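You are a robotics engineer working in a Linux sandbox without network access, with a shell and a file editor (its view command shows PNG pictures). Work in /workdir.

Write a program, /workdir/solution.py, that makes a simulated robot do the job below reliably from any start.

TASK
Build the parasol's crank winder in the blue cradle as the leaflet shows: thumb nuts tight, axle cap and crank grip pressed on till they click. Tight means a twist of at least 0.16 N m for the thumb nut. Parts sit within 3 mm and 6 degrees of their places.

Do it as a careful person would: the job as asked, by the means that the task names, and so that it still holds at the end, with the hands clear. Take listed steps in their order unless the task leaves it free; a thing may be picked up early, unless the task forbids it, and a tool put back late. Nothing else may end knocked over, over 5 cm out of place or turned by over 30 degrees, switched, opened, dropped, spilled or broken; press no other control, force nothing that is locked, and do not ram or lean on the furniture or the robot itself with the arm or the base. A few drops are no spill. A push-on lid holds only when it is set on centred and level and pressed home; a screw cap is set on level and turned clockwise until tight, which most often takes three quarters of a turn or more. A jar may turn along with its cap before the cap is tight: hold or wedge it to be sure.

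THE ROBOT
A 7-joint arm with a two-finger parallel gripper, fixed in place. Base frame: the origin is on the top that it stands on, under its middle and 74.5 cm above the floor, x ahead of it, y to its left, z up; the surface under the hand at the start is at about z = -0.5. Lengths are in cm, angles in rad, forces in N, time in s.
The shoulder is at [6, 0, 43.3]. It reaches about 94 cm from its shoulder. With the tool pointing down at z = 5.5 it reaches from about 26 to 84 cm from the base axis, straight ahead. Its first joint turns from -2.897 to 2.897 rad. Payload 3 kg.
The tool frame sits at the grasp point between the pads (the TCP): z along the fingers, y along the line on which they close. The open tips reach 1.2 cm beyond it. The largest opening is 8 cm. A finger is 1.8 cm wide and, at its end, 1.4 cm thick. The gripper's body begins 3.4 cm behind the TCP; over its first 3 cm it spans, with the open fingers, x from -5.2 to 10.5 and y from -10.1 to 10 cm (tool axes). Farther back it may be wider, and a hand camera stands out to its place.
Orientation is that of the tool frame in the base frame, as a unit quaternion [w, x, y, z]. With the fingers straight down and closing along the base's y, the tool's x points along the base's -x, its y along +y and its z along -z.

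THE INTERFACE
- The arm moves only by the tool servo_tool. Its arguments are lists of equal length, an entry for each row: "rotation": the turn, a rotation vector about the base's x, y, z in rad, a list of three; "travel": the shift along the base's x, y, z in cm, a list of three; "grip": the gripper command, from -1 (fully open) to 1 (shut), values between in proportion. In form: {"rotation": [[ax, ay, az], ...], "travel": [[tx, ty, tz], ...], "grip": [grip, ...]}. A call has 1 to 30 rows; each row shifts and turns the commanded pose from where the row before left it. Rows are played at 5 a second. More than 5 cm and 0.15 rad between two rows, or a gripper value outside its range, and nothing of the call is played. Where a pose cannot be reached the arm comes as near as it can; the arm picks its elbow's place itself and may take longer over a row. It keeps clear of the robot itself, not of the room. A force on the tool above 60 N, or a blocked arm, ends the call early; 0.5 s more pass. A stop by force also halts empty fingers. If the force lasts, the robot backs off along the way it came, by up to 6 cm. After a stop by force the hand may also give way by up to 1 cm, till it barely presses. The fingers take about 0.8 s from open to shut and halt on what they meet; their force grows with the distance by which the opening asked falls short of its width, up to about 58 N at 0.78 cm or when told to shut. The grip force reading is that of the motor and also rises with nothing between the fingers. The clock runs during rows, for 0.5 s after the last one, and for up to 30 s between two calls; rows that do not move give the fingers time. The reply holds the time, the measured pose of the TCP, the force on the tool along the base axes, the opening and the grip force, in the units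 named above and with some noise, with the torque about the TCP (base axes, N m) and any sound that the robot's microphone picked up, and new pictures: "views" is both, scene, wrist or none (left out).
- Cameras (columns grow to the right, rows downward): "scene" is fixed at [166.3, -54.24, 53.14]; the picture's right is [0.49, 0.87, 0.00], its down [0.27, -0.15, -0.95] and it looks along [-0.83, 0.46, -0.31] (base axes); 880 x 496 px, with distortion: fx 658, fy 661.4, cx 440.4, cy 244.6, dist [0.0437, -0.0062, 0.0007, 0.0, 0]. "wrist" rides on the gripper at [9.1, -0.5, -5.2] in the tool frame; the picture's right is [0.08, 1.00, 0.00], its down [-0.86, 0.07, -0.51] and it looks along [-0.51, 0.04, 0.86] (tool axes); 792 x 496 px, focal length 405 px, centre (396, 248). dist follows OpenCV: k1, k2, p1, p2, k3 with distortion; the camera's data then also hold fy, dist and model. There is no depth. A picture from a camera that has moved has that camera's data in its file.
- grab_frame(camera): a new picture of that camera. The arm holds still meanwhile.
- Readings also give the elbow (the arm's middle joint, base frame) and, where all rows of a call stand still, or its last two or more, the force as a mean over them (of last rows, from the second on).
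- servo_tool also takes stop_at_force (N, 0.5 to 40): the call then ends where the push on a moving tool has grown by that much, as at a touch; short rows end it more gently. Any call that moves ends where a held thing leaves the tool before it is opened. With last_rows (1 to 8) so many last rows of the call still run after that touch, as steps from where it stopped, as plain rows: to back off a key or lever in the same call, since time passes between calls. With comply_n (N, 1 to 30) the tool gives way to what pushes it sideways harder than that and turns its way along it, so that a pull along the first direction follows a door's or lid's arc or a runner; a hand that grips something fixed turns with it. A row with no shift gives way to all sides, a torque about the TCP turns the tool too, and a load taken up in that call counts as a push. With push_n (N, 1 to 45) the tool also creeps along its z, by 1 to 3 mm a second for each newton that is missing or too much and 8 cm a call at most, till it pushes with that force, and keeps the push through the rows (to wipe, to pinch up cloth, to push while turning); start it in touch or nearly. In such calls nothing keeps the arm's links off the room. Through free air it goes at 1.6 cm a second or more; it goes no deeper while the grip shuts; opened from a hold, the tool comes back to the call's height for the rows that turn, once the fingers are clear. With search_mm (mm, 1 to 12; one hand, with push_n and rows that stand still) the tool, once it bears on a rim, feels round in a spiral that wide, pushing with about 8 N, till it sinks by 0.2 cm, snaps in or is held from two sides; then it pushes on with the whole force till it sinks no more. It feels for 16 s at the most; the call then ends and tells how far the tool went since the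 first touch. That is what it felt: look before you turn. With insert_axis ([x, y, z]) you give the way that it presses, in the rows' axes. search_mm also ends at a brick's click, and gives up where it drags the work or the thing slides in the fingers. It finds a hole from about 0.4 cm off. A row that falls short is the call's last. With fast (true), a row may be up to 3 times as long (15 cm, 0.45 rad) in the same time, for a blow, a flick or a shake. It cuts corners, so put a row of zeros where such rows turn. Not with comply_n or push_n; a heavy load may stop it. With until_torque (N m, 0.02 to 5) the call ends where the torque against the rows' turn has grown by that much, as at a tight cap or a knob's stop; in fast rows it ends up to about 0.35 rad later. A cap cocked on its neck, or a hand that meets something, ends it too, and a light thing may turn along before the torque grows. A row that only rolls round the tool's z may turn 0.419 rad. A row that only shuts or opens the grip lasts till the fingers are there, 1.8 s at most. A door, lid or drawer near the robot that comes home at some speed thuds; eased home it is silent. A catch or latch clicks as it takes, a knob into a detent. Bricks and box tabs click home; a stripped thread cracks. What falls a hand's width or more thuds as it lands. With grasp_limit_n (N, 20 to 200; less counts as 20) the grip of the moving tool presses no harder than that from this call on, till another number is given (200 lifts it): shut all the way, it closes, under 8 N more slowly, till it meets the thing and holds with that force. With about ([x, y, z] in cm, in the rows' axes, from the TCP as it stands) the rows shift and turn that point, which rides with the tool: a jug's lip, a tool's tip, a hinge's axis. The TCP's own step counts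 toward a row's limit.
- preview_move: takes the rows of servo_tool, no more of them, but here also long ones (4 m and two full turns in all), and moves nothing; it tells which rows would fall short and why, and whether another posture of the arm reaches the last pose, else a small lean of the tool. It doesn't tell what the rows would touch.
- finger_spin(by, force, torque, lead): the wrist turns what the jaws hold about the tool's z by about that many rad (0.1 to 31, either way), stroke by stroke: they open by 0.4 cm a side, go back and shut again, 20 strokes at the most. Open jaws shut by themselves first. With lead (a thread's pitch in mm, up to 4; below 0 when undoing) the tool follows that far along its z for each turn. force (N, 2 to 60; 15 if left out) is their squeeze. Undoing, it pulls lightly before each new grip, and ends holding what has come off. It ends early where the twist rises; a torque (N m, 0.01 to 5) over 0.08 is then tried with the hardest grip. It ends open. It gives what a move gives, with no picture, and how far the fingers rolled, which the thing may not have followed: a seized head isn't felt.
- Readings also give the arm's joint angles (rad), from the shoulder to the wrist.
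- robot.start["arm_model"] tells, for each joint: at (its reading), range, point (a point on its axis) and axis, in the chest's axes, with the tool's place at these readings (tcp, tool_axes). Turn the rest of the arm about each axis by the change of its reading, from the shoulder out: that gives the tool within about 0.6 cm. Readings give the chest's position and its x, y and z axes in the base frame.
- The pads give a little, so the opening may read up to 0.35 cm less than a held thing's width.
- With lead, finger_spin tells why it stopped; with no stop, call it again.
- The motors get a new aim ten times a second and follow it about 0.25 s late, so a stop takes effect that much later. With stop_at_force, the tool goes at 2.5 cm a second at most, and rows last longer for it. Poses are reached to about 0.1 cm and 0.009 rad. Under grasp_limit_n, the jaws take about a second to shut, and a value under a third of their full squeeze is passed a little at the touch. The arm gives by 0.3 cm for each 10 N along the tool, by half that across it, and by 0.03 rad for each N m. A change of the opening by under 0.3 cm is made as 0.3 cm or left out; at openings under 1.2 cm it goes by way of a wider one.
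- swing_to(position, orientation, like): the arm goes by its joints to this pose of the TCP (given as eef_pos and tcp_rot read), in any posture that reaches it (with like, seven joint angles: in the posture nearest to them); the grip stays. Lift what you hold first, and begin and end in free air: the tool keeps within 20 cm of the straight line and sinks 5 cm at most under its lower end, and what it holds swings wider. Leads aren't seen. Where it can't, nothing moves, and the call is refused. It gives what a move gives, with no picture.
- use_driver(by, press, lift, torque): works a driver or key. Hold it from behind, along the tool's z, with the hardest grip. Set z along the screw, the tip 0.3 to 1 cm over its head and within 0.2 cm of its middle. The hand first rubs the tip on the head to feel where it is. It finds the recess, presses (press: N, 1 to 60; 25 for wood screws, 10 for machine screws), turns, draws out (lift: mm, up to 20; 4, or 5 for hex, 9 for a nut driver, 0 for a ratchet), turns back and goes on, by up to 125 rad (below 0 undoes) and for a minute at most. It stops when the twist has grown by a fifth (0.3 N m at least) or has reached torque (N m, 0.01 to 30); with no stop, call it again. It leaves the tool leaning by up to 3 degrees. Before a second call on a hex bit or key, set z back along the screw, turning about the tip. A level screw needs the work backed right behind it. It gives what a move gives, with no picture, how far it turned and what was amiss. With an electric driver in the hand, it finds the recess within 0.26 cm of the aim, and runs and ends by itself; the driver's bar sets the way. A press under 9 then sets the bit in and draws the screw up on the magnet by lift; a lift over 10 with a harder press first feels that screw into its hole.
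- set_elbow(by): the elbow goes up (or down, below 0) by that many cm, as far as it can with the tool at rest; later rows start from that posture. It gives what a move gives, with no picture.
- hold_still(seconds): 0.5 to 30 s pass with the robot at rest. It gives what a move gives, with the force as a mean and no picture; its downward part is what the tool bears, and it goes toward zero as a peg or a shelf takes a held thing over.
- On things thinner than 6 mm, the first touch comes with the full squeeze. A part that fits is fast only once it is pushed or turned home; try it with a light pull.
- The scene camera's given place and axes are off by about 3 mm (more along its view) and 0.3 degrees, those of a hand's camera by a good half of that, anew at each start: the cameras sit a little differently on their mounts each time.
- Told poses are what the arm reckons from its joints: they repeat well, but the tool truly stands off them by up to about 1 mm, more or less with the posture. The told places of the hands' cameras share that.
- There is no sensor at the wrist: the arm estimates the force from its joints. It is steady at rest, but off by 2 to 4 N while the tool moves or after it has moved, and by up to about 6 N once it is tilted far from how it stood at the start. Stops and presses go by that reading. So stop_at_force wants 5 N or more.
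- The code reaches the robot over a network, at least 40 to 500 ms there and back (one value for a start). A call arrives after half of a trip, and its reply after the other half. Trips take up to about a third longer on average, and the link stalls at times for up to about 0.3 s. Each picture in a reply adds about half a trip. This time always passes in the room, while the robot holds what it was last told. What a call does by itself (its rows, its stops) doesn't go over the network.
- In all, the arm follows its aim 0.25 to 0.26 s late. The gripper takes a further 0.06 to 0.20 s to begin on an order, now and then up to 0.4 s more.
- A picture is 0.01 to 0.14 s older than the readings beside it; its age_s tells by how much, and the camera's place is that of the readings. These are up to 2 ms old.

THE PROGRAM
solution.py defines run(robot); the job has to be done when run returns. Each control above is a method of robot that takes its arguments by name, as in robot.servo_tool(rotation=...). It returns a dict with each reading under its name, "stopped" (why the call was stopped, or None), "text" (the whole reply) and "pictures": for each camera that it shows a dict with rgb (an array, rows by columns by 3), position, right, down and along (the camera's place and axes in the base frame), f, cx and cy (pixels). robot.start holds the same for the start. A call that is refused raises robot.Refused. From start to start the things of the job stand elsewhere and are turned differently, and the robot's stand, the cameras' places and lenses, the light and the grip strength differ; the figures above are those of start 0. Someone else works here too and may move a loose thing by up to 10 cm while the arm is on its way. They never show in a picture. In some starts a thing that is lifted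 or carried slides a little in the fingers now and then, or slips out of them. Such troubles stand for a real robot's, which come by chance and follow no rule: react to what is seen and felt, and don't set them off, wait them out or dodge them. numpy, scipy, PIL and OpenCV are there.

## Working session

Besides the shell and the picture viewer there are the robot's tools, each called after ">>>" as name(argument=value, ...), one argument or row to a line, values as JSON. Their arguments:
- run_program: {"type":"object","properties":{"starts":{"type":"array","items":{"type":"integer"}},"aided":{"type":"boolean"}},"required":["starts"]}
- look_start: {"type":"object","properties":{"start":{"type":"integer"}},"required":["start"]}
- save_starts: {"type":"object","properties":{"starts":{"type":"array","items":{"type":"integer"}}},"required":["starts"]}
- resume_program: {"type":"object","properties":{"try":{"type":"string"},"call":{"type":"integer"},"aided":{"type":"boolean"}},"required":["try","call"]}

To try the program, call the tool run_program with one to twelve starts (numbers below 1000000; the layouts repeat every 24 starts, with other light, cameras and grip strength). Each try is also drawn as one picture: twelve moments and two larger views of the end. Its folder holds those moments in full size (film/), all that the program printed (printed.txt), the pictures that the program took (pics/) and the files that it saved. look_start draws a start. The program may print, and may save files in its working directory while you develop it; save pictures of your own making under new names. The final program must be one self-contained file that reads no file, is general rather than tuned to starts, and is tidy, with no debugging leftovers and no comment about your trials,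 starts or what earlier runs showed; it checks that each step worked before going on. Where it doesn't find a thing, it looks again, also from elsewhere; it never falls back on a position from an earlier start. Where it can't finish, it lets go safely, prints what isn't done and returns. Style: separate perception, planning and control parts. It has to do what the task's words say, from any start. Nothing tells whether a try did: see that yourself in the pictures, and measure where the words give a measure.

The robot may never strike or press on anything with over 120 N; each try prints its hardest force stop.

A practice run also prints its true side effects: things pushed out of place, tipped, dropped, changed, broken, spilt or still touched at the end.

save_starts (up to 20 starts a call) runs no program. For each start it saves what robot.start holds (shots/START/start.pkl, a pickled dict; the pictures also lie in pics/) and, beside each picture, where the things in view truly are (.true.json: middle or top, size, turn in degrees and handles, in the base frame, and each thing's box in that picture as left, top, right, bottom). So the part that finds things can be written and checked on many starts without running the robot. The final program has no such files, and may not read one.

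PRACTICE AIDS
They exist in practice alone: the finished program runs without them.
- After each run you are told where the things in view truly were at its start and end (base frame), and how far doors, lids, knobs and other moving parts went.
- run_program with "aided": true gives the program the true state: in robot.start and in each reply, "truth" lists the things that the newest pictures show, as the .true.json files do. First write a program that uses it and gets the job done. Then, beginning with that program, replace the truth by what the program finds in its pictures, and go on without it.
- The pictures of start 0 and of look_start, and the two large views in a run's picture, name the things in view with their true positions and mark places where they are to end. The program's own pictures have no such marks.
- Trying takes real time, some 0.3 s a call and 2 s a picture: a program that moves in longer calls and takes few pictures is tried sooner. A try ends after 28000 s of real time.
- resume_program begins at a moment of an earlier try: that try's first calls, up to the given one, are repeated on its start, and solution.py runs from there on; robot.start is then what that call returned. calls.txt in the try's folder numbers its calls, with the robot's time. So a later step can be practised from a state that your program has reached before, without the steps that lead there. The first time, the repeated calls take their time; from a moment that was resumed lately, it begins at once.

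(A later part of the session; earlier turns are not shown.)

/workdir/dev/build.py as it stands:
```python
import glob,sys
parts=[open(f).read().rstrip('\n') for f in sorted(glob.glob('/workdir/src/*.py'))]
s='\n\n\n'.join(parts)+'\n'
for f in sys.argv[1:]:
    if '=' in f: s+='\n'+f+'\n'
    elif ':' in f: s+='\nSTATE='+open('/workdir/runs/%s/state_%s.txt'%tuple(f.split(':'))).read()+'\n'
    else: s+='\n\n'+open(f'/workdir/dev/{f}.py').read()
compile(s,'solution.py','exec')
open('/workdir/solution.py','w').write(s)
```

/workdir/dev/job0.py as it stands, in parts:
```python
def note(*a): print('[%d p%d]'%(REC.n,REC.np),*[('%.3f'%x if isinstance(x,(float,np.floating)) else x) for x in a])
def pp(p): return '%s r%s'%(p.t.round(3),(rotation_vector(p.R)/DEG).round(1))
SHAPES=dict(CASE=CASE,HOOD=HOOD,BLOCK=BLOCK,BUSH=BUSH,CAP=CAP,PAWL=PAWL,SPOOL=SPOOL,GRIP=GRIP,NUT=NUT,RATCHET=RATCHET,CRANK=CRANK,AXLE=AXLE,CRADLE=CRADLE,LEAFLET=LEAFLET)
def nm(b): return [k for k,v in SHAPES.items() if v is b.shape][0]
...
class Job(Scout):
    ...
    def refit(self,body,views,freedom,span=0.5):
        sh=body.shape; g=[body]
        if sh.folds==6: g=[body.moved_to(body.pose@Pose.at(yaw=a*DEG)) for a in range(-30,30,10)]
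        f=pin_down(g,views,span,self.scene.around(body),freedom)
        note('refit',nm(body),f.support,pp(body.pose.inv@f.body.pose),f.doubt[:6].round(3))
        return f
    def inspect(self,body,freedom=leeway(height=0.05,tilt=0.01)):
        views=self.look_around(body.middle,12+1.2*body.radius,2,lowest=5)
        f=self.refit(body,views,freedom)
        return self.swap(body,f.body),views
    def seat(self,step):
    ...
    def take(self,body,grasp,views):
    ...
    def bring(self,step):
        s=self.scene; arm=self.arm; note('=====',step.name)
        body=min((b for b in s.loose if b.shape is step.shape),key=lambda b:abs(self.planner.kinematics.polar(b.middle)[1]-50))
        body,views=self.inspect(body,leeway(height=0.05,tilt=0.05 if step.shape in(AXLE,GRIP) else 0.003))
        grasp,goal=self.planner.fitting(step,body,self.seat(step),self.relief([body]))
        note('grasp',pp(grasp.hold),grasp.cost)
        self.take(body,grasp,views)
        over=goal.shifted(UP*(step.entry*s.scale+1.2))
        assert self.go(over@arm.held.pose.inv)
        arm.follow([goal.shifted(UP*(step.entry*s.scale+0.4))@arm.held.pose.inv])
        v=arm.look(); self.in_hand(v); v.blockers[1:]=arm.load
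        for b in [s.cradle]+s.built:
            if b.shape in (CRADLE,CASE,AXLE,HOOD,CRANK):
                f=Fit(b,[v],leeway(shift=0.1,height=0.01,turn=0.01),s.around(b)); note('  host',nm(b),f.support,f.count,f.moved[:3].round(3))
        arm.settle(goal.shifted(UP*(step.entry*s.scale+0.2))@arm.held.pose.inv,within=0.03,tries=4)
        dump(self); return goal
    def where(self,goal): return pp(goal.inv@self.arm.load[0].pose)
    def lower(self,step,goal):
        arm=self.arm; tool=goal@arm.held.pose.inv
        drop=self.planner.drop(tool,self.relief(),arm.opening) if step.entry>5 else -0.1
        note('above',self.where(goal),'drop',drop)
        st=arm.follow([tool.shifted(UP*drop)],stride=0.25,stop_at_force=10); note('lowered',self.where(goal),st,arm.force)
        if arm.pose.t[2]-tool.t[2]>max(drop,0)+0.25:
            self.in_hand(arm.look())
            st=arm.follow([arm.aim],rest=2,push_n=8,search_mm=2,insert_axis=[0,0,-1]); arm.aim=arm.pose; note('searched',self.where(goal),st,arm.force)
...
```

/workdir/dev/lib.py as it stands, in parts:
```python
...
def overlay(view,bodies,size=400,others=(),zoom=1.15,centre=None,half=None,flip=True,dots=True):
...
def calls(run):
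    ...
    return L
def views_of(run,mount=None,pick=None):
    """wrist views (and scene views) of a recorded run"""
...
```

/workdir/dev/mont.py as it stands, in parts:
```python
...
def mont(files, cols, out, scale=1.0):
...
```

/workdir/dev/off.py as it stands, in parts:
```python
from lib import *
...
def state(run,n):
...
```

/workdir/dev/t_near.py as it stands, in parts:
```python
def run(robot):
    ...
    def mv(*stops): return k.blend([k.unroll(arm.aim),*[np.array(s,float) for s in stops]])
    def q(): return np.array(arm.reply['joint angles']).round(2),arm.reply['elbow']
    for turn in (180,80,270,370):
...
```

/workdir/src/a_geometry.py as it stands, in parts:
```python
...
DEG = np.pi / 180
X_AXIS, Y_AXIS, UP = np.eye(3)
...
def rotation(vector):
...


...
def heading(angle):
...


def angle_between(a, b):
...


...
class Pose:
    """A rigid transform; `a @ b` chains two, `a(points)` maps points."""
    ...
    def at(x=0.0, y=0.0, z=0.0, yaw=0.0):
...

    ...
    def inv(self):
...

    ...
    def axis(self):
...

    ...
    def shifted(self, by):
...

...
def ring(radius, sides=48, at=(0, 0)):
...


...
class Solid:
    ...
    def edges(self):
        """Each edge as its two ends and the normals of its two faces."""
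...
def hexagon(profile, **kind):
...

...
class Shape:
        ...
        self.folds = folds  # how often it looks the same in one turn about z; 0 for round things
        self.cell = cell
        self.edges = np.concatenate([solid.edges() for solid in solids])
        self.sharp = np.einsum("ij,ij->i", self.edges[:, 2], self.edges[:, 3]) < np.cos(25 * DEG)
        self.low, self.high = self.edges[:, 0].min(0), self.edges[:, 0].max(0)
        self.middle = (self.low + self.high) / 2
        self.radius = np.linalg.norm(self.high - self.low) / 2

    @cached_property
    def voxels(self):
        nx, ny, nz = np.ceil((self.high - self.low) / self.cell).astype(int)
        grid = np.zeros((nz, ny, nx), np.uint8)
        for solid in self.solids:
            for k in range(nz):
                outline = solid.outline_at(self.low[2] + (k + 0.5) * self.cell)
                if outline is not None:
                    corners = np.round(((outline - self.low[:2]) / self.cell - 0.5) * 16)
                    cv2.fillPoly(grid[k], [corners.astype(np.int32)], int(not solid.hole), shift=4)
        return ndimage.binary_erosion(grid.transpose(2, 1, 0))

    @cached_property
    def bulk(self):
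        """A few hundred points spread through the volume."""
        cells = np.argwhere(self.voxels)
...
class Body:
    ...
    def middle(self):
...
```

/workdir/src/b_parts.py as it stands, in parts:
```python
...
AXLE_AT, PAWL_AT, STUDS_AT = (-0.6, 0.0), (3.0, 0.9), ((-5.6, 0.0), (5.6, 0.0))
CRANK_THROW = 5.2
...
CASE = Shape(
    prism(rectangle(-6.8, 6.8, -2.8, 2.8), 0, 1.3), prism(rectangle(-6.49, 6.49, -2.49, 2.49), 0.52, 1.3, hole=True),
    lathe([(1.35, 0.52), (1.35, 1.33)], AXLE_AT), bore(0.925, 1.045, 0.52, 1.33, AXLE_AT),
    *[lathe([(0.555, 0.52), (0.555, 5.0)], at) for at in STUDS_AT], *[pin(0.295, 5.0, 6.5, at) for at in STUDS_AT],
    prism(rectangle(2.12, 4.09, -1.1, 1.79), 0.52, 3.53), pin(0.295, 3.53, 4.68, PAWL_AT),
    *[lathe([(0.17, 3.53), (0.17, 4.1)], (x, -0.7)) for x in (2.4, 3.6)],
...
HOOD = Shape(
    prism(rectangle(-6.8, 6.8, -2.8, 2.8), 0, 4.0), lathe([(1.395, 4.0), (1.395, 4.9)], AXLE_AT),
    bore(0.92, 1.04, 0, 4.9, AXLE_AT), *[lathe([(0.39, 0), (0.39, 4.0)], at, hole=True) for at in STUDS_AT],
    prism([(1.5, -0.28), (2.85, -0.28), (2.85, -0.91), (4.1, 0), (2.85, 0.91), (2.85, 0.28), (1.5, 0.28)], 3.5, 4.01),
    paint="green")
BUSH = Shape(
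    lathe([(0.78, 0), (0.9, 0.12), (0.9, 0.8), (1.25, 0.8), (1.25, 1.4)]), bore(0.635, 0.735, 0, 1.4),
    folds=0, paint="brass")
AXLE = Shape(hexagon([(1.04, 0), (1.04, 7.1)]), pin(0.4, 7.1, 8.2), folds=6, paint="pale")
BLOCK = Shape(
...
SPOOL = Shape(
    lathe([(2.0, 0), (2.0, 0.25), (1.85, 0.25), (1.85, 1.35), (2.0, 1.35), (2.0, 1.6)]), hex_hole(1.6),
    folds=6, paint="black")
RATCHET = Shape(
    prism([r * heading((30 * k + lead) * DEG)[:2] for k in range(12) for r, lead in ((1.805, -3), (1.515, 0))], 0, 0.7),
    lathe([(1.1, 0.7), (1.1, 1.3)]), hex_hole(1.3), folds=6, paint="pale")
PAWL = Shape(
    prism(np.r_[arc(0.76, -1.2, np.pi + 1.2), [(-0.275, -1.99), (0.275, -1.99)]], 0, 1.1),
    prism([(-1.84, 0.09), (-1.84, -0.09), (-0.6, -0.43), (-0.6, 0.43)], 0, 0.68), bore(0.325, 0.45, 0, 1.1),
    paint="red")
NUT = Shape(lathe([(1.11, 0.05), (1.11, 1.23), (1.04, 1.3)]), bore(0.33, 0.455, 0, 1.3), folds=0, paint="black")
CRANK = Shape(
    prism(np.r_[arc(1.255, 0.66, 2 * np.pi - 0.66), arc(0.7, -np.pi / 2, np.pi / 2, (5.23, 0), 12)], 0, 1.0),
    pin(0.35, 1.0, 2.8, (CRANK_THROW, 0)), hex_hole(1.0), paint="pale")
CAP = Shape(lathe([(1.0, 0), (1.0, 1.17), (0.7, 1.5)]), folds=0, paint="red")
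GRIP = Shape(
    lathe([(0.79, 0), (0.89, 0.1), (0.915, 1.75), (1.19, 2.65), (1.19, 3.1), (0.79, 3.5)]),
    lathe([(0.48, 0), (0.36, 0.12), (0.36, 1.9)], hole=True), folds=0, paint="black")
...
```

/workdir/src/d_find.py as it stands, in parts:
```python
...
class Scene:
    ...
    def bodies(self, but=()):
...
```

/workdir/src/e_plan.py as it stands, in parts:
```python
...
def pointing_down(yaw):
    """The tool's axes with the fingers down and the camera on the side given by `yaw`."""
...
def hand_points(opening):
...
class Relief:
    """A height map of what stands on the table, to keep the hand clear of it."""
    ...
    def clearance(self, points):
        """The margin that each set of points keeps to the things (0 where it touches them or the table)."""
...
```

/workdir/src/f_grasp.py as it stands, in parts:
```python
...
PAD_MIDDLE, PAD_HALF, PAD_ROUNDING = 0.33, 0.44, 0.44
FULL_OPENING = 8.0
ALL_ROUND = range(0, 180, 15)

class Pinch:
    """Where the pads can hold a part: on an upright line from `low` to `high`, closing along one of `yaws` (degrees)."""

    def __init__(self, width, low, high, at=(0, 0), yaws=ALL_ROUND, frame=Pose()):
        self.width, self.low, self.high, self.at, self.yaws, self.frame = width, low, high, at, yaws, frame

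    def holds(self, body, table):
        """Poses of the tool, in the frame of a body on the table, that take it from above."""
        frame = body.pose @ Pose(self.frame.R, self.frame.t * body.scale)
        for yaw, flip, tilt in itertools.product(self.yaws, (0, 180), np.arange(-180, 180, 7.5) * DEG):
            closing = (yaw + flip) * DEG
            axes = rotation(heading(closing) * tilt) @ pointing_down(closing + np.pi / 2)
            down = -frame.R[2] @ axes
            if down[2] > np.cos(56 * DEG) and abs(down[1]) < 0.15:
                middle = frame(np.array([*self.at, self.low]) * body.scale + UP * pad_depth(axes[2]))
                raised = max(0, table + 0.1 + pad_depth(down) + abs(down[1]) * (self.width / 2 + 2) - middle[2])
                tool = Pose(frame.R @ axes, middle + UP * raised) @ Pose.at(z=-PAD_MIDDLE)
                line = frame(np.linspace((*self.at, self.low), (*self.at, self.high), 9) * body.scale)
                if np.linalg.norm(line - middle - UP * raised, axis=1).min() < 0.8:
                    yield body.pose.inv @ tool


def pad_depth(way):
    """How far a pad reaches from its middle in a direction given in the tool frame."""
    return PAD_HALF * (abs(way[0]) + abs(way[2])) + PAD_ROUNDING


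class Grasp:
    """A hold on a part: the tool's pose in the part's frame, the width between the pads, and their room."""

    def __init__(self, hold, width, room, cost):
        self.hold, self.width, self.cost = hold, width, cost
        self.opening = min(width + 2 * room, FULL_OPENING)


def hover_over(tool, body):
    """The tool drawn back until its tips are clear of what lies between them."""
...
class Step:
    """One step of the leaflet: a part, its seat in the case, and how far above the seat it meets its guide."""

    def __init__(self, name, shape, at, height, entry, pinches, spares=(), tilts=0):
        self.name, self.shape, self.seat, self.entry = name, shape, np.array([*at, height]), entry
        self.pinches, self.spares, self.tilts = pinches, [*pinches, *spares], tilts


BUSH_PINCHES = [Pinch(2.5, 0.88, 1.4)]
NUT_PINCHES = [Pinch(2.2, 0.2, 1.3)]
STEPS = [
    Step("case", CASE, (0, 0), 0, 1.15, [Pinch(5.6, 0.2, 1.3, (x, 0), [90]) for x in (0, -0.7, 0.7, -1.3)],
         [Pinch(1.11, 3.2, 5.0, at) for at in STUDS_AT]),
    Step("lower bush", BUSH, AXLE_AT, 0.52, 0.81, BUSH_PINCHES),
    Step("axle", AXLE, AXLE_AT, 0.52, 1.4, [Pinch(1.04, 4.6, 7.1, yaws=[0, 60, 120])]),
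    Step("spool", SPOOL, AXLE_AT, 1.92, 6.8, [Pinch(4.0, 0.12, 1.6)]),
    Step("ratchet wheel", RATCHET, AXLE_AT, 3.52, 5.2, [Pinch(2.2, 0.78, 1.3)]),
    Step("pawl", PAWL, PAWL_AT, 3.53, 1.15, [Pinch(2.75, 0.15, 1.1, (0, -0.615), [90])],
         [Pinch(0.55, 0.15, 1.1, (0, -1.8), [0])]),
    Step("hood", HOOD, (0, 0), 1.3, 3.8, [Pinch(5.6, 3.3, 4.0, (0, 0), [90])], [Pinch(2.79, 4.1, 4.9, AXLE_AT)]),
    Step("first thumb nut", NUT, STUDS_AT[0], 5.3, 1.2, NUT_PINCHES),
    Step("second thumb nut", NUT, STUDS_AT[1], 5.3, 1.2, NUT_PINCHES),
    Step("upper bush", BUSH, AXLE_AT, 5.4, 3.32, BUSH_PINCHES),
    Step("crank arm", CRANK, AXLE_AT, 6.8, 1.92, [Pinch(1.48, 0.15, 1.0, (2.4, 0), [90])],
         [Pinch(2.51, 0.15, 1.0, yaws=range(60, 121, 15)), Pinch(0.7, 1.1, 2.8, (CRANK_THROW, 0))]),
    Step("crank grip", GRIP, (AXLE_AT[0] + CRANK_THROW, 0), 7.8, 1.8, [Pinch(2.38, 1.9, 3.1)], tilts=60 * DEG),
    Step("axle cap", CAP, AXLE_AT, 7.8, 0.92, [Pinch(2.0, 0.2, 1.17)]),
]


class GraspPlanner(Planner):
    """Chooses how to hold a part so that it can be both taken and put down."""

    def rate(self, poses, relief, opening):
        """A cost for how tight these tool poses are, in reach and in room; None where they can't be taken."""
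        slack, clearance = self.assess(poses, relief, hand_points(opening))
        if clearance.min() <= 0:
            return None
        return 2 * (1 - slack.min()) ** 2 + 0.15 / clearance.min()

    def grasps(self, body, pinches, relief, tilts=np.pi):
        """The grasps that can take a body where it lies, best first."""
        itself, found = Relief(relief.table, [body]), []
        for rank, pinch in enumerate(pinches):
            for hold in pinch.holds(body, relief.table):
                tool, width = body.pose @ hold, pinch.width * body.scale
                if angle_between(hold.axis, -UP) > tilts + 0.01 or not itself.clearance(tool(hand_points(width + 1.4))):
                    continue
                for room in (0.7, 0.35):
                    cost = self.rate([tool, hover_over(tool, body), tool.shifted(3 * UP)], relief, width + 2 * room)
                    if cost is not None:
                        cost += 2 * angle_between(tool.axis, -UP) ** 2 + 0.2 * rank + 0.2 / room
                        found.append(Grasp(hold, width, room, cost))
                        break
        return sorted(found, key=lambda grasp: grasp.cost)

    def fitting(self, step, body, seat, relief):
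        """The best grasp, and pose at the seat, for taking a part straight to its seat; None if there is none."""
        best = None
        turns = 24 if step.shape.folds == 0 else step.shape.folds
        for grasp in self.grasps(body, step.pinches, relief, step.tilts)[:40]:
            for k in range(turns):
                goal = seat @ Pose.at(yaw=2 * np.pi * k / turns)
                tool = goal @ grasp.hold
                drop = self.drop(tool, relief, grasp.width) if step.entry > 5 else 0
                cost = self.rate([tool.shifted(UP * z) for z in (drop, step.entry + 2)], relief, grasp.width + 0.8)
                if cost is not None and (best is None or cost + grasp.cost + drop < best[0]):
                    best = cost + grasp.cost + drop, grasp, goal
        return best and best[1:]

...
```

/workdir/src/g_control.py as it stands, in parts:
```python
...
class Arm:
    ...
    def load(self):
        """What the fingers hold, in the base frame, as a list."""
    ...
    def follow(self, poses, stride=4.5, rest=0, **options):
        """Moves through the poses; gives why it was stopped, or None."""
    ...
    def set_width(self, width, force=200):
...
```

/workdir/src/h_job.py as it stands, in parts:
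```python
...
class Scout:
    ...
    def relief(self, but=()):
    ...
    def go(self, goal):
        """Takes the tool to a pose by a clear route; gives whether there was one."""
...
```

```bash
cd /workdir; python3 - <<'EOF'
s=open('/workdir/src/f_grasp.py').read()
s+='''
    def free_spots(self, body, ground, relief):
        """Roomy places in easy reach, best first, within the patch of table outlined by `ground`."""
        outline = ConvexHull(ground[:, :2]).equations
        marks = [np.arange(low, high, 2.0) for low, high in zip(ground.min(0)[:2], ground.max(0)[:2])]
        spots = np.array([(x, y, relief.table) for x, y in itertools.product(*marks)])
        spots = spots[(spots[:, :2] @ outline[:, :2].T + outline[:, 2]).max(1) < -body.radius / 2]
        room = np.zeros(len(spots))
        for radius in np.arange(0, body.radius + 10, 2.0):
            circle = np.c_[ring(radius, 36), np.full(36, 0.5 + max(0, radius - body.radius - 3))]
            room += (room == radius) * 2 * (relief.clearance(spots[:, None] + circle) >= 2)
        radius = np.linalg.norm((spots - self.kinematics.shoulder)[:, :2], axis=1)
        cost = np.linalg.norm(spots - body.middle, axis=1) / 10 + np.maximum(np.abs(radius - 51) - 14, 0) - room
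        cost[room < body.radius] = np.inf
        while np.isfinite(cost.min(initial=np.inf)):
            yield spots[np.argmin(cost)]
            cost[np.linalg.norm(spots - spots[np.argmin(cost)], axis=1) < 7] = np.inf

    def setting_down(self, step, body, ground, relief):
        """The best grasp, and pose on the table, that leave a part more upright or else easier to get at."""
        shape, options = body.shape, []
        for grasp in self.grasps(body, step.spares, relief):
            closing = grasp.hold.R[:, 1]
            for rest in shape.rests:
                spins = np.arange(shape.folds) * 2 * np.pi / shape.folds if shape.folds else (
                    np.arctan2(*rest.R[2, 1::-1]) - np.arctan2(*closing[1::-1]) + np.array([-0.5, 0.5]) * np.pi)
                for spin, lean in itertools.product(spins, np.array([0, -7, 7, -14, 14]) * DEG):
                    axes = rest.R @ rotation(UP * spin) @ rotation(closing * lean)
                    down = -axes[2] @ grasp.hold.R
                    if down[2] > np.cos(56 * DEG) and abs(down[1]) < 0.15:
                        cost = grasp.cost + 8 * angle_between(rest.axis, UP) + 12 * abs(lean) + 1 - down[2]
                        lowest = (shape.edges[:, 0] @ axes[2]).min()
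                        pose = Pose(axes, -body.scale * np.array([*(axes @ shape.middle)[:2], lowest]))
                        if (pose @ grasp.hold)(hand_points(grasp.width + 1))[:, 2].min() > 0.06:
                            options.append((cost, grasp, pose))
        spots = list(itertools.islice(self.free_spots(body, ground, relief), 4))
        for _, grasp, pose in sorted(options, key=lambda option: option[0])[:60]:
            for spot in spots:
                goals = [Pose.at(*spot, yaw) @ pose for yaw in np.arange(0, 360, 20) * DEG]
                costs = [self.rate([(goal @ grasp.hold).shifted(UP * z) for z in (0, 6)], relief, grasp.width + 1.4)
                         for goal in goals]
                if min(costs) < np.inf:
                    return grasp, goals[np.argmin(costs)]
        return None
'''
s=s.replace('''in room; None where they can't be taken."""''','''in room; infinite where they can't be taken."""''')
s=s.replace("""        if clearance.min() <= 0:
            return None
        return 2 * (1 - slack.min()) ** 2 + 0.15 / clearance.min()""","""        return 2 * (1 - slack.min()) ** 2 + 0.15 / clearance.min() if clearance.min() > 0 else np.inf""")
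s=s.replace("                    if cost is not None:\n","                    if cost < np.inf:\n").replace("if cost is not None and (best","if cost < np.inf and (best")
open('/workdir/src/f_grasp.py','w').write(s)
s=open('/workdir/dev/job0.py').read()
s=s.replace("""        grasp,goal=self.planner.fitting(step,body,self.seat(step),self.relief([body]))
""","""        while not (plan:=self.planner.fitting(step,body,self.seat(step),self.relief([body]))):
            grasp,goal=self.planner.setting_down(step,body,np.array([b.middle for b in s.bodies()]),self.relief([body])); note('shift',pp(grasp.hold),pp(goal))
            self.take(body,grasp,views); tool=goal@arm.held.pose.inv
            assert self.go(tool.shifted(UP*1.5))
            st=arm.follow([tool.shifted(-0.2*UP)],stride=0.3,stop_at_force=8); note('down',self.where(goal),st)
            body=arm.load[0]; arm.set_width(arm.opening+1.4); arm.held=None; s.loose.append(body)
            arm.follow([hover_over(arm.aim,body)],stride=1.5)
            body,views=self.inspect(body)
        grasp,goal=plan
""")
s=s.replace("def note(*a): print('[%d p%d]'%(REC.n,REC.np),*[('%.3f'%x if isinstance(x,(float,np.floating)) else x) for x in a])","def note(*a): print('[%d p%d]'%(REC.n,REC.np),*[('%.2f'%x if isinstance(x,(float,np.floating)) else x.split(';')[0].replace('stopped in ','').replace('the force on the tool changed by as much as was asked','F') if isinstance(x,str) else x) for x in a])")
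s=s.replace("p.t.round(3)","p.t.round(2)").replace(",f.doubt[:6].round(3)","").replace(".round(3)",".round(2)")
open('/workdir/dev/job0.py','w').write(s)
EOF
python3 dev/build.py job0 014_start11:175 UPTO=7 rec; cd dev; cat > c5.py <<'EOF'
from off import *
s,m,_=state('014_start11',175); L=calls('014_start11'); P=GraspPlanner(L[0][2])
b=[b for b in s.loose if b.shape is SPOOL][0]; t=time.time(); R=Relief(s.table,s.bodies([b])); print(time.time()-t)
g,goal=P.setting_down(STEPS[3],b,np.array([b.middle for b in s.bodies()]),R); print(pp(g.hold),pp(goal),time.time()-t)
EOF
python3 c5.py
```

```text
0.09194564819335938
[0.085 0.    1.409] r[  -0. -165.    0.] [39.942 -7.244 -0.379] r[0. 0. 0.] 1.1867995262145996
```

>>> resume_program(
  try="014_start11",
  call=174,
  aided=true,
)

```text
start 11: the program ran to its end; ended at 309 s after 92 calls; force stops 0; side effects: none; picture: runs/017_start11/film.png
truly, at the start (base frame, cm): green winder case middle [41.1, -8.3, 2.6], turned 158.0 degrees; brass bush middle [38.2, -39.0, 0.3], turned 71.0 degrees; hex axle middle [60.5, -38.3, 3.8], turned 42.0 degrees; cord spool middle [29.7, 4.8, 0.4], turned -48.0 degrees; ratchet wheel middle [32.3, -32.3, 0.2], turned -50.0 degrees; red pawl middle [55.2, -28.3, 0.1], turned 19.0 degrees; green hood middle [53.6, -57.4, 1.9], turned 75.0 degrees; brass bush middle [26.0, -13.9, 0.3], turned 43.0 degrees; crank arm middle [43.1, -44.0, 0.9], turned 55.0 degrees; thumb nut middle [67.8, -36.5, 0.2], turned -22.0 degrees; thumb nut middle [37.7, -19.4, 0.2], turned -145.0 degrees; red axle cap middle [64.7, -23.6, 0.3], turned 57.0 degrees; crank grip middle [40.2, -32.8, 0.6], turned -138.0 degrees; leaflet middle [72.7, -10.8, 13.4], turned -47.0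 degrees; wooden axle block middle [60.5, -38.3, 0.8], turned -45.0 degrees
truly, at the end (base frame, cm): green winder case middle [48.3, -30.1, 3.4], turned -48.0 degrees; brass bush middle [47.9, -29.7, 1.6], turned 91.0 degrees; hex axle middle [47.9, -29.7, 4.7], turned -50.0 degrees; cord spool middle [47.9, -29.7, 3.0], turned -50.0 degrees; ratchet wheel middle [47.9, -29.7, 4.3], turned -50.0 degrees; red pawl middle [55.2, -28.3, 0.1], turned 19.0 degrees; green hood middle [53.6, -57.4, 1.9], turned 75.0 degrees; brass bush middle [26.0, -13.9, 0.3], turned 43.0 degrees; crank arm middle [43.1, -44.0, 0.9], turned 55.0 degrees; thumb nut middle [67.8, -36.5, 0.2], turned -22.0 degrees; thumb nut middle [37.7, -19.4, 0.2], turned -145.0 degrees; red axle cap middle [64.7, -23.6, 0.3], turned 57.0 degrees; crank grip middle [40.2, -32.8, 0.6], turned -138.0 degrees; wooden axle block middle [60.4, -38.3, 0.8], turned -45.0 degrees; leaflet middle [72.7, -10.8, 13.4], turned -47.0 degrees
TypeError: cannot unpack non-iterable NoneType object
real 93 cpu 9 pics 23
```

```bash
cd /workdir; cat > dev/lg <<'EOF'
#!/bin/bash
# show log of the newest (or given) run
d=${1:-$(ls /workdir/runs | sort | tail -1)}
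sed 's/  */ /g;s/\[ /[/g;s/ \]/]/g;s/\([^0-9]\)0\./\1./g' /workdir/runs/$d/log.txt | cut -c1-180
EOF
chmod +x dev/lg; dev/lg
```

```text
[0 p1] ===== spool
[2 p3] refit SPOOL .73 [-.09 -.06 -.03] r[-. -. -13.1]
[2 p3] shift [.06 .06 1.42] r[63.5 -153.3 8.4] [39.94 -7.24 -.38] r[. . .]
[3 p4] refit SPOOL .68 [. -.02 -.] r[-.1 -.2 .6]
[7 p4] closed 3.51 want 3.70 None [.03 -.35 4.79] [.05 -.07 -.01] r[-.3 .2 .1]
[8 p5] inhand .76 417 [.01 .01 -.05] [-. -.3 .7]
[10 p5] down [-.02 -.03 .05] r[-.3 . .2] row 6: F
[14 p7] refit SPOOL .69 [-.04 .03 -.1] r[.4 .1 .9]
[14 p7] grasp [-. . 1.37] r[109.6 -142.8 -.] .37
[15 p8] refit SPOOL .70 [-. .01 .02] r[.3 -.1 -.4]
[17 p8] closed 3.51 want 3.70 None [.8 -.64 1.85] [-.08 -. .01] r[-.2 -.2 .1]
[18 p9] inhand .70 399 [.09 . -.02] [.3 .3 .4]
[20 p10] inhand .69 400 [-.01 -. -.03] [.2 .1 .2]
[20 p10] host CRADLE .72 894 [.02 -.04 -.]
[20 p10] host CASE .66 1176 [-.02 -.06 -.]
[20 p10] host AXLE .58 160 [.05 -.02 .]
[25 p10] STATE 43
[25 p10] above [.05 .09 6.51] r[. .1 -.1] drop 1.70
[26 p10] lowered [.07 .02 1.71] r[. .1 -.1] None [-.4 -.6 1.4]
[26 p11] inhand .46 400 [-.01 .03 .01] [-.1 -.3 2.8]
[26 p11] final [.05 .05 1.7] r[.3 -. -2.9]
[30 p13] refit SPOOL .51 [.16 .02 -.02] r[.9 -3.4 2.8]
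[30 p13] placed [.16 .02 -.02] r[.9 -3.4 2.8]
[30 p13] STATE 53
[30 p13] ===== ratchet wheel
[32 p15] refit RATCHET .57 [-.05 -.02 -.03] r[-. -. -.2]
[32 p15] grasp [. . 1.93] r[-127.3 -127.3 .] .36
[33 p16] refit RATCHET .58 [.02 -.01 -.02] r[-.3 -.1 -.]
[36 p16] closed 1.78 want 2.04 None [.87 -.88 1.06] [.02 -.02 .01] r[-.3 . .1]
[37 p17] inhand .68 291 [-. .04 -.01] [.3 .4 -.]
[39 p18] inhand .68 292 [-.02 -.04 .01] [-.1 .2 .2]
[39 p18] host CRADLE .69 692 [-.01 -.02 .]
[39 p18] host CASE .63 969 [-.05 -.03 -.]
[39 p18] host AXLE .56 95 [.12 -.01 .]
[44 p18] STATE 76
[44 p18] above [.07 . 5.02] r[.2 .2 -.2] drop .00
[45 p18] lowered [-.02 -.03 -.] r[.2 .2 -.2] None [.5 -1.3 3.9]
[45 p19] inhand .57 292 [.06 .03 -.04] [-.1 .5 -.1]
[45 p19] final [.01 .04 .03] r[.7 .2 -.1]
[49 p21] refit RATCHET .58 [.08 -. -.03] r[-1. -.7 .3]
[49 p21] placed [.08 -. -.03] r[-1. -.7 .3]
[49 p21] STATE 86
[49 p21] ===== pawl
[51 p23] refit PAWL .63 [-.06 -. -.06] r[. -. .2]
Traceback (most recent call last):
 File "solution.py", line 1522, in run
 try: _run(REC)
 ~~~~^^^^^
 File "solution.py", line 1489, in run
 goal=job.bring(step); job.lower(step,goal); job.leave(step,goal)
 File "solution.py", line 1451, in bring
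 grasp,goal=self.planner.setting_down(step,body,np.array([b.middle for b in s.bodies()]),self.relief([body])); note('shift',pp(grasp.hold),pp(goal))
 ^^^^^^^^^^
TypeError: cannot unpack non-iterable NoneType object
real 93 cpu 9 pics 23
```

```bash
cd /workdir/dev; cat > c6.py <<'EOF'
from off import *
s,m,_=state('017_start11',86); W,_=views_of('017_start11',m,(10,11,18,19,20,21,22,23)); B={b.shape:b for b in s.bodies()}
out=[W[k].rgb[::-1,::-1,::-1][:330,230:560] for k in range(4)]+[overlay(v,s.built,330,zoom=0.7) for v in W[4:6]]+[overlay(v,[B[PAWL]],330,zoom=2) for v in W[6:]]
mont(out,4,'/workdir/view/m1.png')
EOF
python3 c6.py
```

```text
(no output)
```

View /workdir/view/m1.png

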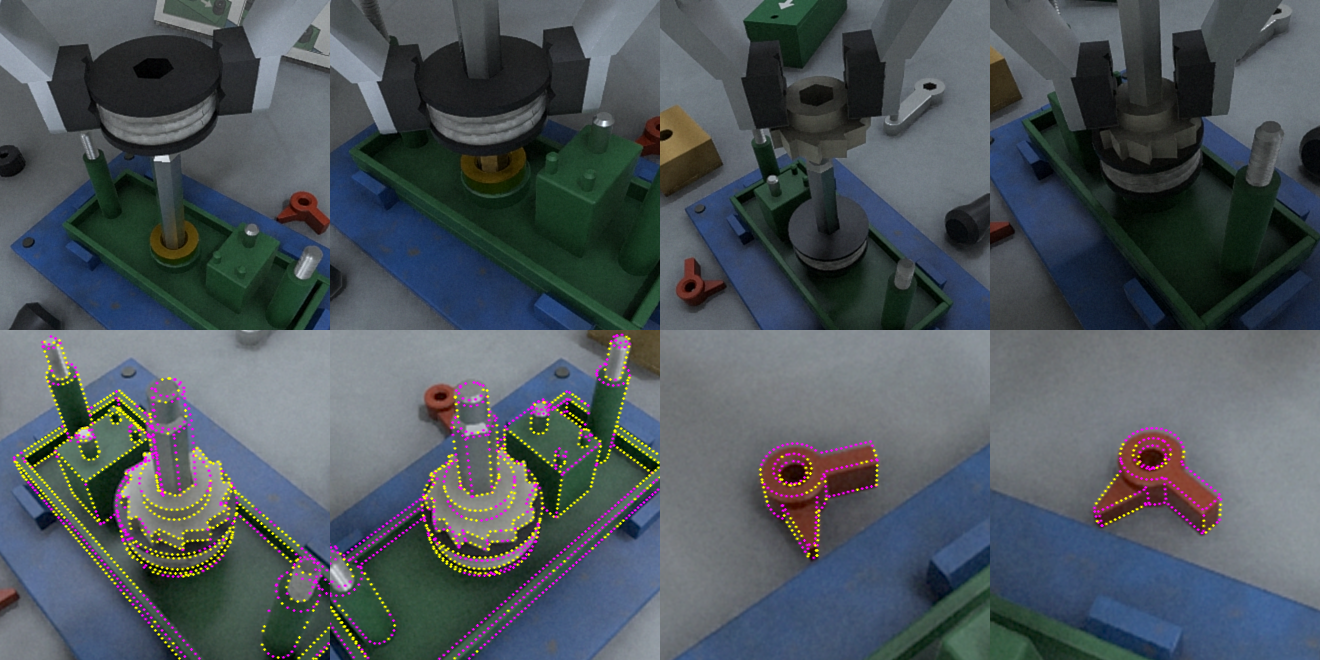

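```bash
cd /workdir; python3 - <<'EOF'
s=open('/workdir/src/f_grasp.py').read()
a=s.index("class Pinch:"); b=s.index("def pad_depth")
s=s[:a]+'''class Pinch:
    """Where the pads hold an upright part: the point between their tips, and the ways (degrees) they may close."""

    def __init__(self, width, tips, yaws=ALL_ROUND):
        self.width, self.tips, self.yaws = width, tips, yaws

    def on(self, body):
        return [(body(self.tips), body.pose.yaw + yaw * DEG, self.width * body.scale) for yaw in self.yaws]


def disc(radius):
    return cv2.getStructuringElement(cv2.MORPH_ELLIPSE, (2 * round(radius) + 1,) * 2)


def any_pinches(body, table, cell=0.1):
    """All level pinches (tips, yaw, width) on a body however it lies: where its two sides bear opposite each other."""
    points = body(body.shape.skin)
    along = body.pose.R[:, 0] if abs(body.pose.axis[2]) > 0.95 else body.pose.axis
    for yaw in np.arctan2(along[1], along[0]) + np.array(ALL_ROUND) * DEG:
        frame = Pose.at(*body.middle[:2], table, yaw) @ Pose.at(y=-body.radius - 1)
        local = frame.inv(points)
        cells = tuple(np.maximum(np.round(local[:, 1:] / cell), 0).astype(int).T)
        sides = np.full((2, cells[0].max() + 10, cells[1].max() + 10), -99, np.float32)
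        np.maximum.at(sides[0], cells, local[:, 0]), np.maximum.at(sides[1], cells, -local[:, 0])
        front, back = (cv2.dilate(side, disc(1.0 / cell)) for side in sides)
        opposed = cv2.dilate(sum(cv2.dilate(side, disc(1)) for side in sides), disc(0.5 / cell))
        firm = (opposed > 0.3) & (opposed > front + back - 0.08)
        depth = ndimage.distance_transform_edt(firm) * (np.arange(firm.shape[1]) * cell >= 1.0)
        for _ in range(5):
            i, j = np.unravel_index(np.argmax(depth), depth.shape)
            if depth[i, j] > 0:
                yield frame([(front[i, j] - back[i, j]) / 2, i * cell, j * cell - pad_depth(UP)]), yaw, front[i, j] + back[i, j]
                depth[max(i - 3, 0):i + 4, max(j - 3, 0):j + 4] = 0


'''+s[b:]
s=s.replace('''    def __init__(self, name, shape, at, height, entry, pinches, spares=(), tilts=0):
        self.name, self.shape, self.seat, self.entry = name, shape, np.array([*at, height]), entry
        self.pinches, self.spares, self.tilts = pinches, [*pinches, *spares], tilts
''','''    def __init__(self, name, shape, at, height, entry, *pinches):
        self.name, self.shape, self.seat, self.entry, self.pinches = name, shape, np.array([*at, height]), entry, pinches
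''')
a=s.index("BUSH_PINCHES = "); b=s.index("class GraspPlanner")
s=s[:a]+'''STEPS = [
    Step("case", CASE, (0, 0), 0, 1.15, *[Pinch(5.6, (x, 0, 0.2), [90]) for x in (0, -0.7, 0.7, -1.3)]),
    Step("lower bush", BUSH, AXLE_AT, 0.52, 0.81, Pinch(2.5, (0, 0, 0.88))),
    Step("axle", AXLE, AXLE_AT, 0.52, 1.4, Pinch(1.04, (0, 0, 4.6), [0, 60, 120])),
    Step("spool", SPOOL, AXLE_AT, 1.92, 6.8, Pinch(4.0, (0, 0, 0.15))),
    Step("ratchet wheel", RATCHET, AXLE_AT, 3.52, 5.2, Pinch(2.2, (0, 0, 0.78))),
    Step("pawl", PAWL, PAWL_AT, 3.53, 1.15, Pinch(2.75, (0, -0.615, 0.2), [90])),
    Step("hood", HOOD, (0, 0), 1.3, 7.45, Pinch(5.6, (0, 0, 3.25), [90])),
    Step("first thumb nut", NUT, STUDS_AT[0], 5.3, 1.2, Pinch(2.2, (0, 0, 0.25))),
    Step("second thumb nut", NUT, STUDS_AT[1], 5.3, 1.2, Pinch(2.2, (0, 0, 0.25))),
    Step("upper bush", BUSH, AXLE_AT, 5.4, 3.32, Pinch(2.5, (0, 0, 0.88))),
    Step("crank arm", CRANK, AXLE_AT, 6.8, 1.92, Pinch(2.51, (0, 0, 0.15), [90])),
    Step("crank grip", GRIP, (AXLE_AT[0] + CRANK_THROW, 0), 7.8, 1.8, Pinch(2.38, (0, 0, 1.9))),
    Step("axle cap", CAP, AXLE_AT, 7.8, 0.92, Pinch(2.0, (0, 0, 0.25))),
]


'''+s[b:]
a=s.index("    def grasps("); b=s.index("    def fitting(")
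s=s[:a]+'''    def grasps(self, body, pinches, tilts, relief):
        """The grasps that can take a body where it lies, best first."""
        itself, weight, found = Relief(relief.table, [body]), body(body.shape.bulk.mean(0)), []
        for (tips, yaw, width), flip, tilt in itertools.product(pinches, (0, np.pi), tilts):
            axes = rotation(heading(yaw) * tilt) @ pointing_down(yaw + flip + np.pi / 2)
            tool = Pose(axes, tips + UP * pad_depth(axes[2])) @ Pose.at(z=-PAD_MIDDLE)
            if width > FULL_OPENING - 0.6 or not itself.clearance(tool(hand_points(width + 1.4))):
                continue
            for room in (0.7, 0.35):
                cost = self.rate([tool, hover_over(tool, body), tool.shifted(3 * UP)], relief, width + 2 * room)
                if cost < np.inf:
                    cost += 2 * tilt ** 2 + 0.2 / room + 0.4 * np.linalg.norm(tool([0, 0, PAD_MIDDLE]) - weight)
                    found.append(Grasp(body.pose.inv @ tool, width, room, cost))
                    break
        return sorted(found, key=lambda grasp: grasp.cost)

'''+s[b:]
s=s.replace("""        for grasp in self.grasps(body, step.pinches, relief, step.tilts)[:40]:""","""        pinches = [place for pinch in step.pinches for place in pinch.on(body) if body.pose.axis[2] > 0.98]
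        for grasp in self.grasps(body, pinches, [0], relief):""")
s=s.replace("self.grasps(body, step.spares, relief)","self.grasps(body, any_pinches(body, relief.table), np.arange(-49, 50, 7) * DEG, relief)[:150]").replace("def setting_down(self, step, body","def setting_down(self, body")
open('/workdir/src/f_grasp.py','w').write(s)
s=open('/workdir/src/a_geometry.py').read()
s=s.replace('''    @cached_property
    def rests(self):''','''    @cached_property
    def skin(self):
        """Points all over the surface."""
        solid = np.pad(self.voxels, 1)
        return self.low + (np.argwhere(ndimage.binary_dilation(solid) & ~solid) - 0.5) * self.cell

    @cached_property
    def rests(self):''')
open('/workdir/src/a_geometry.py','w').write(s)
s=open('/workdir/src/b_parts.py').read()
s=s.replace("hexagon([(1.04, 0), (1.04, 7.1)])","hexagon([(1.04, 0), (1.04, 6.98), (0.84, 7.15)])")
open('/workdir/src/b_parts.py','w').write(s)
s=open('/workdir/dev/job0.py').read().replace("setting_down(step,","setting_down(").replace("if step.entry>5 else -0.1","if step.shape in(SPOOL,RATCHET) else -0.3"); open('/workdir/dev/job0.py','w').write(s)
EOF
cd dev; cat > c5.py <<'EOF'
from off import *
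s,m,_=state('017_start11',86); L=calls('014_start11'); P=GraspPlanner(L[0][2])
for b in s.loose:
    t=time.time(); R=Relief(s.table,s.bodies([b])); n=len(list(any_pinches(b,s.table)))
    r=P.setting_down(b,np.array([b.middle for b in s.bodies()]),R); print(nm(b),n,r and (pp(r[0].hold),'%.2f'%r[0].width,pp(r[1])),'%.1f'%(time.time()-t))
EOF
python3 c5.py; cd ..; python3 dev/build.py job0 017_start11:86 UPTO=8 rec; tail -9 runs/017_start11/calls.txt
```

```text
HOOD 46 ('[ 2.076 -0.     1.374] r[   0.  -179.9   -0.1]', '5.14', '[ 51.942 -49.244  -0.379] r[0. 0. 0.]') 2.6
BLOCK 10 ('[ 0.212 -0.002  1.397] r[   0.  -179.8   -0.5]', '4.59', '[ 57.942 -21.244  -0.379] r[ 0.  0. 20.]') 0.9
BUSH 60 ('[ 0.023 -0.031  1.437] r[ -83.8 -145.   -10.1]', '2.34', '[ 49.942 -15.244  -0.379] r[ 0.  0. 80.]') 1.8
CAP 60 ('[0.058 0.056 1.375] r[  68.9 -166.2   -0.1]', '1.90', '[ 63.942 -25.244  -0.379] r[ 0.  0. -5.]') 3.3
PAWL 28 ('[0.474 0.472 1.364] r[-166.3  -68.9    0.4]', '1.44', '[ 55.192 -21.359  -0.379] r[  0.   0. 140.]') 1.6
GRIP 30 ('[-0.297 -0.029  2.305] r[-6.3 96.4  5.6]', '2.22', '[ 52.347 -19.454   0.427] r[-10.9  82.6   0. ]') 1.8
NUT 60 ('[0.002 0.031 1.303] r[-109.6 -142.8    0.1]', '2.09', '[ 37.942 -15.244  -0.379] r[  0.   0. -25.]') 2.7
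NUT 60 ('[0.066 0.027 1.37 ] r[-23.5 178.4  -0.2]', '2.08', '[ 57.942 -21.244  -0.379] r[  0.   0. -15.]') 2.6
CRANK 60 ('[ 2.17  -0.149  1.425] r[127. 127.  -0.]', '6.63', '[ 45.599 -42.634  -0.379] r[  0.   0. 140.]') 2.7
258 301.1 s preview_move
259 304.2 s servo_tool
260 304.3 s grab_frame
261 304.9 s preview_move
262 306.3 s servo_tool
263 306.3 s grab_frame
264 306.6 s preview_move
265 309.0 s servo_tool
266 309.1 s grab_frame
```

>>> resume_program(
  try="017_start11",
  call=260,
  aided=true,
)

```text
start 11: the program ran to its end; ended at 380 s after 70 calls; force stops 0; side effects: none; picture: runs/018_start11/film.png
truly, at the start (base frame, cm): green winder case middle [41.1, -8.3, 2.6], turned 158.0 degrees; brass bush middle [38.2, -39.0, 0.3], turned 71.0 degrees; hex axle middle [60.5, -38.3, 3.8], turned 42.0 degrees; cord spool middle [29.7, 4.8, 0.4], turned -48.0 degrees; ratchet wheel middle [32.3, -32.3, 0.2], turned -50.0 degrees; red pawl middle [55.2, -28.3, 0.1], turned 19.0 degrees; green hood middle [53.6, -57.4, 1.9], turned 75.0 degrees; brass bush middle [26.0, -13.9, 0.3], turned 43.0 degrees; crank arm middle [43.1, -44.0, 0.9], turned 55.0 degrees; thumb nut middle [67.8, -36.5, 0.2], turned -22.0 degrees; thumb nut middle [37.7, -19.4, 0.2], turned -145.0 degrees; red axle cap middle [64.7, -23.6, 0.3], turned 57.0 degrees; crank grip middle [40.2, -32.8, 0.6], turned -138.0 degrees; leaflet middle [72.7, -10.8, 13.4], turned -47.0 degrees; wooden axle block middle [60.5, -38.3, 0.8], turned -45.0 degrees
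truly, at the end (base frame, cm): green winder case middle [48.2, -30.1, 3.4], turned -48.0 degrees; hex axle middle [47.9, -29.7, 4.7], turned -50.0 degrees; cord spool middle [47.9, -29.7, 3.0], turned -50.0 degrees; ratchet wheel middle [47.8, -29.6, 4.3], turned -50.0 degrees; red pawl middle [50.0, -31.5, 4.2], turned -49.0 degrees; green hood middle [52.0, -42.1, 2.3], turned -23.0 degrees; brass bush middle [26.0, -13.9, 0.3], turned 43.0 degrees; crank arm middle [43.0, -44.2, 0.9], turned 55.0 degrees; thumb nut middle [67.8, -36.5, 0.2], turned -22.0 degrees; thumb nut middle [37.7, -19.4, 0.2], turned -145.0 degrees; red axle cap middle [64.7, -23.6, 0.3], turned 57.0 degrees; crank grip middle [40.2, -32.8, 0.6], turned -138.0 degrees; wooden axle block middle [60.4, -38.3, 0.8], turned -45.0 degrees; leaflet middle [72.7, -10.8, 13.4], turned -47.0 degrees
<run_path>.Trouble: a move was stopped: stopped in row 18: the held thing left the tool; the commanded pose is now the measured one
real 70 cpu 7 pics 17
```

```bash
cd /workdir; dev/lg | grep -v host
```

```text
[0 p1] ===== pawl
[2 p3] refit PAWL .63 [-.05 -.01 -.05] r[. -. -.1]
[2 p3] shift [.02 -.57 1.5] r[21.6 -164.4 2.7] [56.44 -20.67 -.38] r[. . .]
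[3 p4] refit PAWL .62 [. -.01 -.01] r[. -.5 -.]
[6 p4] closed 2.44 want 2.52 None [-.16 -1.24 .97] [-.04 .02 .06] r[.1 -.4 .1]
[7 p5] inhand .57 242 [-.07 .05 -.01] [. -1.7 .1]
[9 p5] down [.05 .01 -.11] r[-.2 -.1 -.1] row 6: F
[13 p7] refit PAWL .63 [-.15 .02 -.] r[.3 -. .2]
[13 p7] grasp [. -.57 1.4] r[-. -179.8 .2] .69
[14 p8] refit PAWL .59 [.01 . .01] r[.3 -.3 -.1]
[18 p8] closed 2.48 want 2.55 None [-.3 -1.18 1.43] [.01 -. .04] r[-.2 -. .2]
[19 p9] inhand .53 259 [-.08 .01 -.] [-.1 -.5 -.4]
[21 p10] inhand .44 260 [.03 .02 -.03] [-.1 1. -.1]
[26 p10] STATE 44
[26 p10] above [-.05 .07 1.32] r[.3 -.2 .] drop -.30
[27 p10] lowered [-.01 .01 -.06] r[.4 -.2 .1] None [-.3 -.8 7.]
[27 p11] inhand .24 261 [.09 .02 -.05] [-.1 .2 1.4]
[27 p11] final [-.09 .02 -.01] r[.6 -. -1.2]
[31 p13] refit PAWL .57 [-.06 .03 -.07] r[1. -1.3 .8]
[31 p13] placed [-.06 .03 -.07] r[1. -1.3 .8]
[31 p13] STATE 54
[31 p13] ===== hood
[33 p15] refit HOOD .70 [-.05 -.03 -.09] r[-.1 -. -.]
[33 p15] grasp [. -. 4.22] r[. -179.8 -.1] 1.37
[34 p16] refit HOOD .70 [-.01 . .02] r[.1 -.2 .]
[37 p16] closed 5.14 want 5.19 None [.34 .71 .64] [-.01 .04 .03] r[-.1 -.2 -.1]
[38 p17] inhand .68 639 [.07 -.01 -.1] [-.1 .1 .1]
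Traceback (most recent call last):
 File "solution.py", line 1536, in run
 try: _run(REC)
 ~~~~^^^^^
 File "solution.py", line 1503, in run
 goal=job.bring(step); job.lower(step,goal); job.leave(step,goal)
 File "solution.py", line 1476, in bring
 assert self.go(over@arm.held.pose.inv)
 ~~~~~~~^^^^^^^^^^^^^^^^^^^^^^^^
 File "solution.py", line 1316, in go
 raise Trouble(f"a move was stopped: {stopped}")
<run_path>.Trouble: a move was stopped: stopped in row 18: the held thing left the tool; the commanded pose is now the measured one
real 70 cpu 7 pics 17
```

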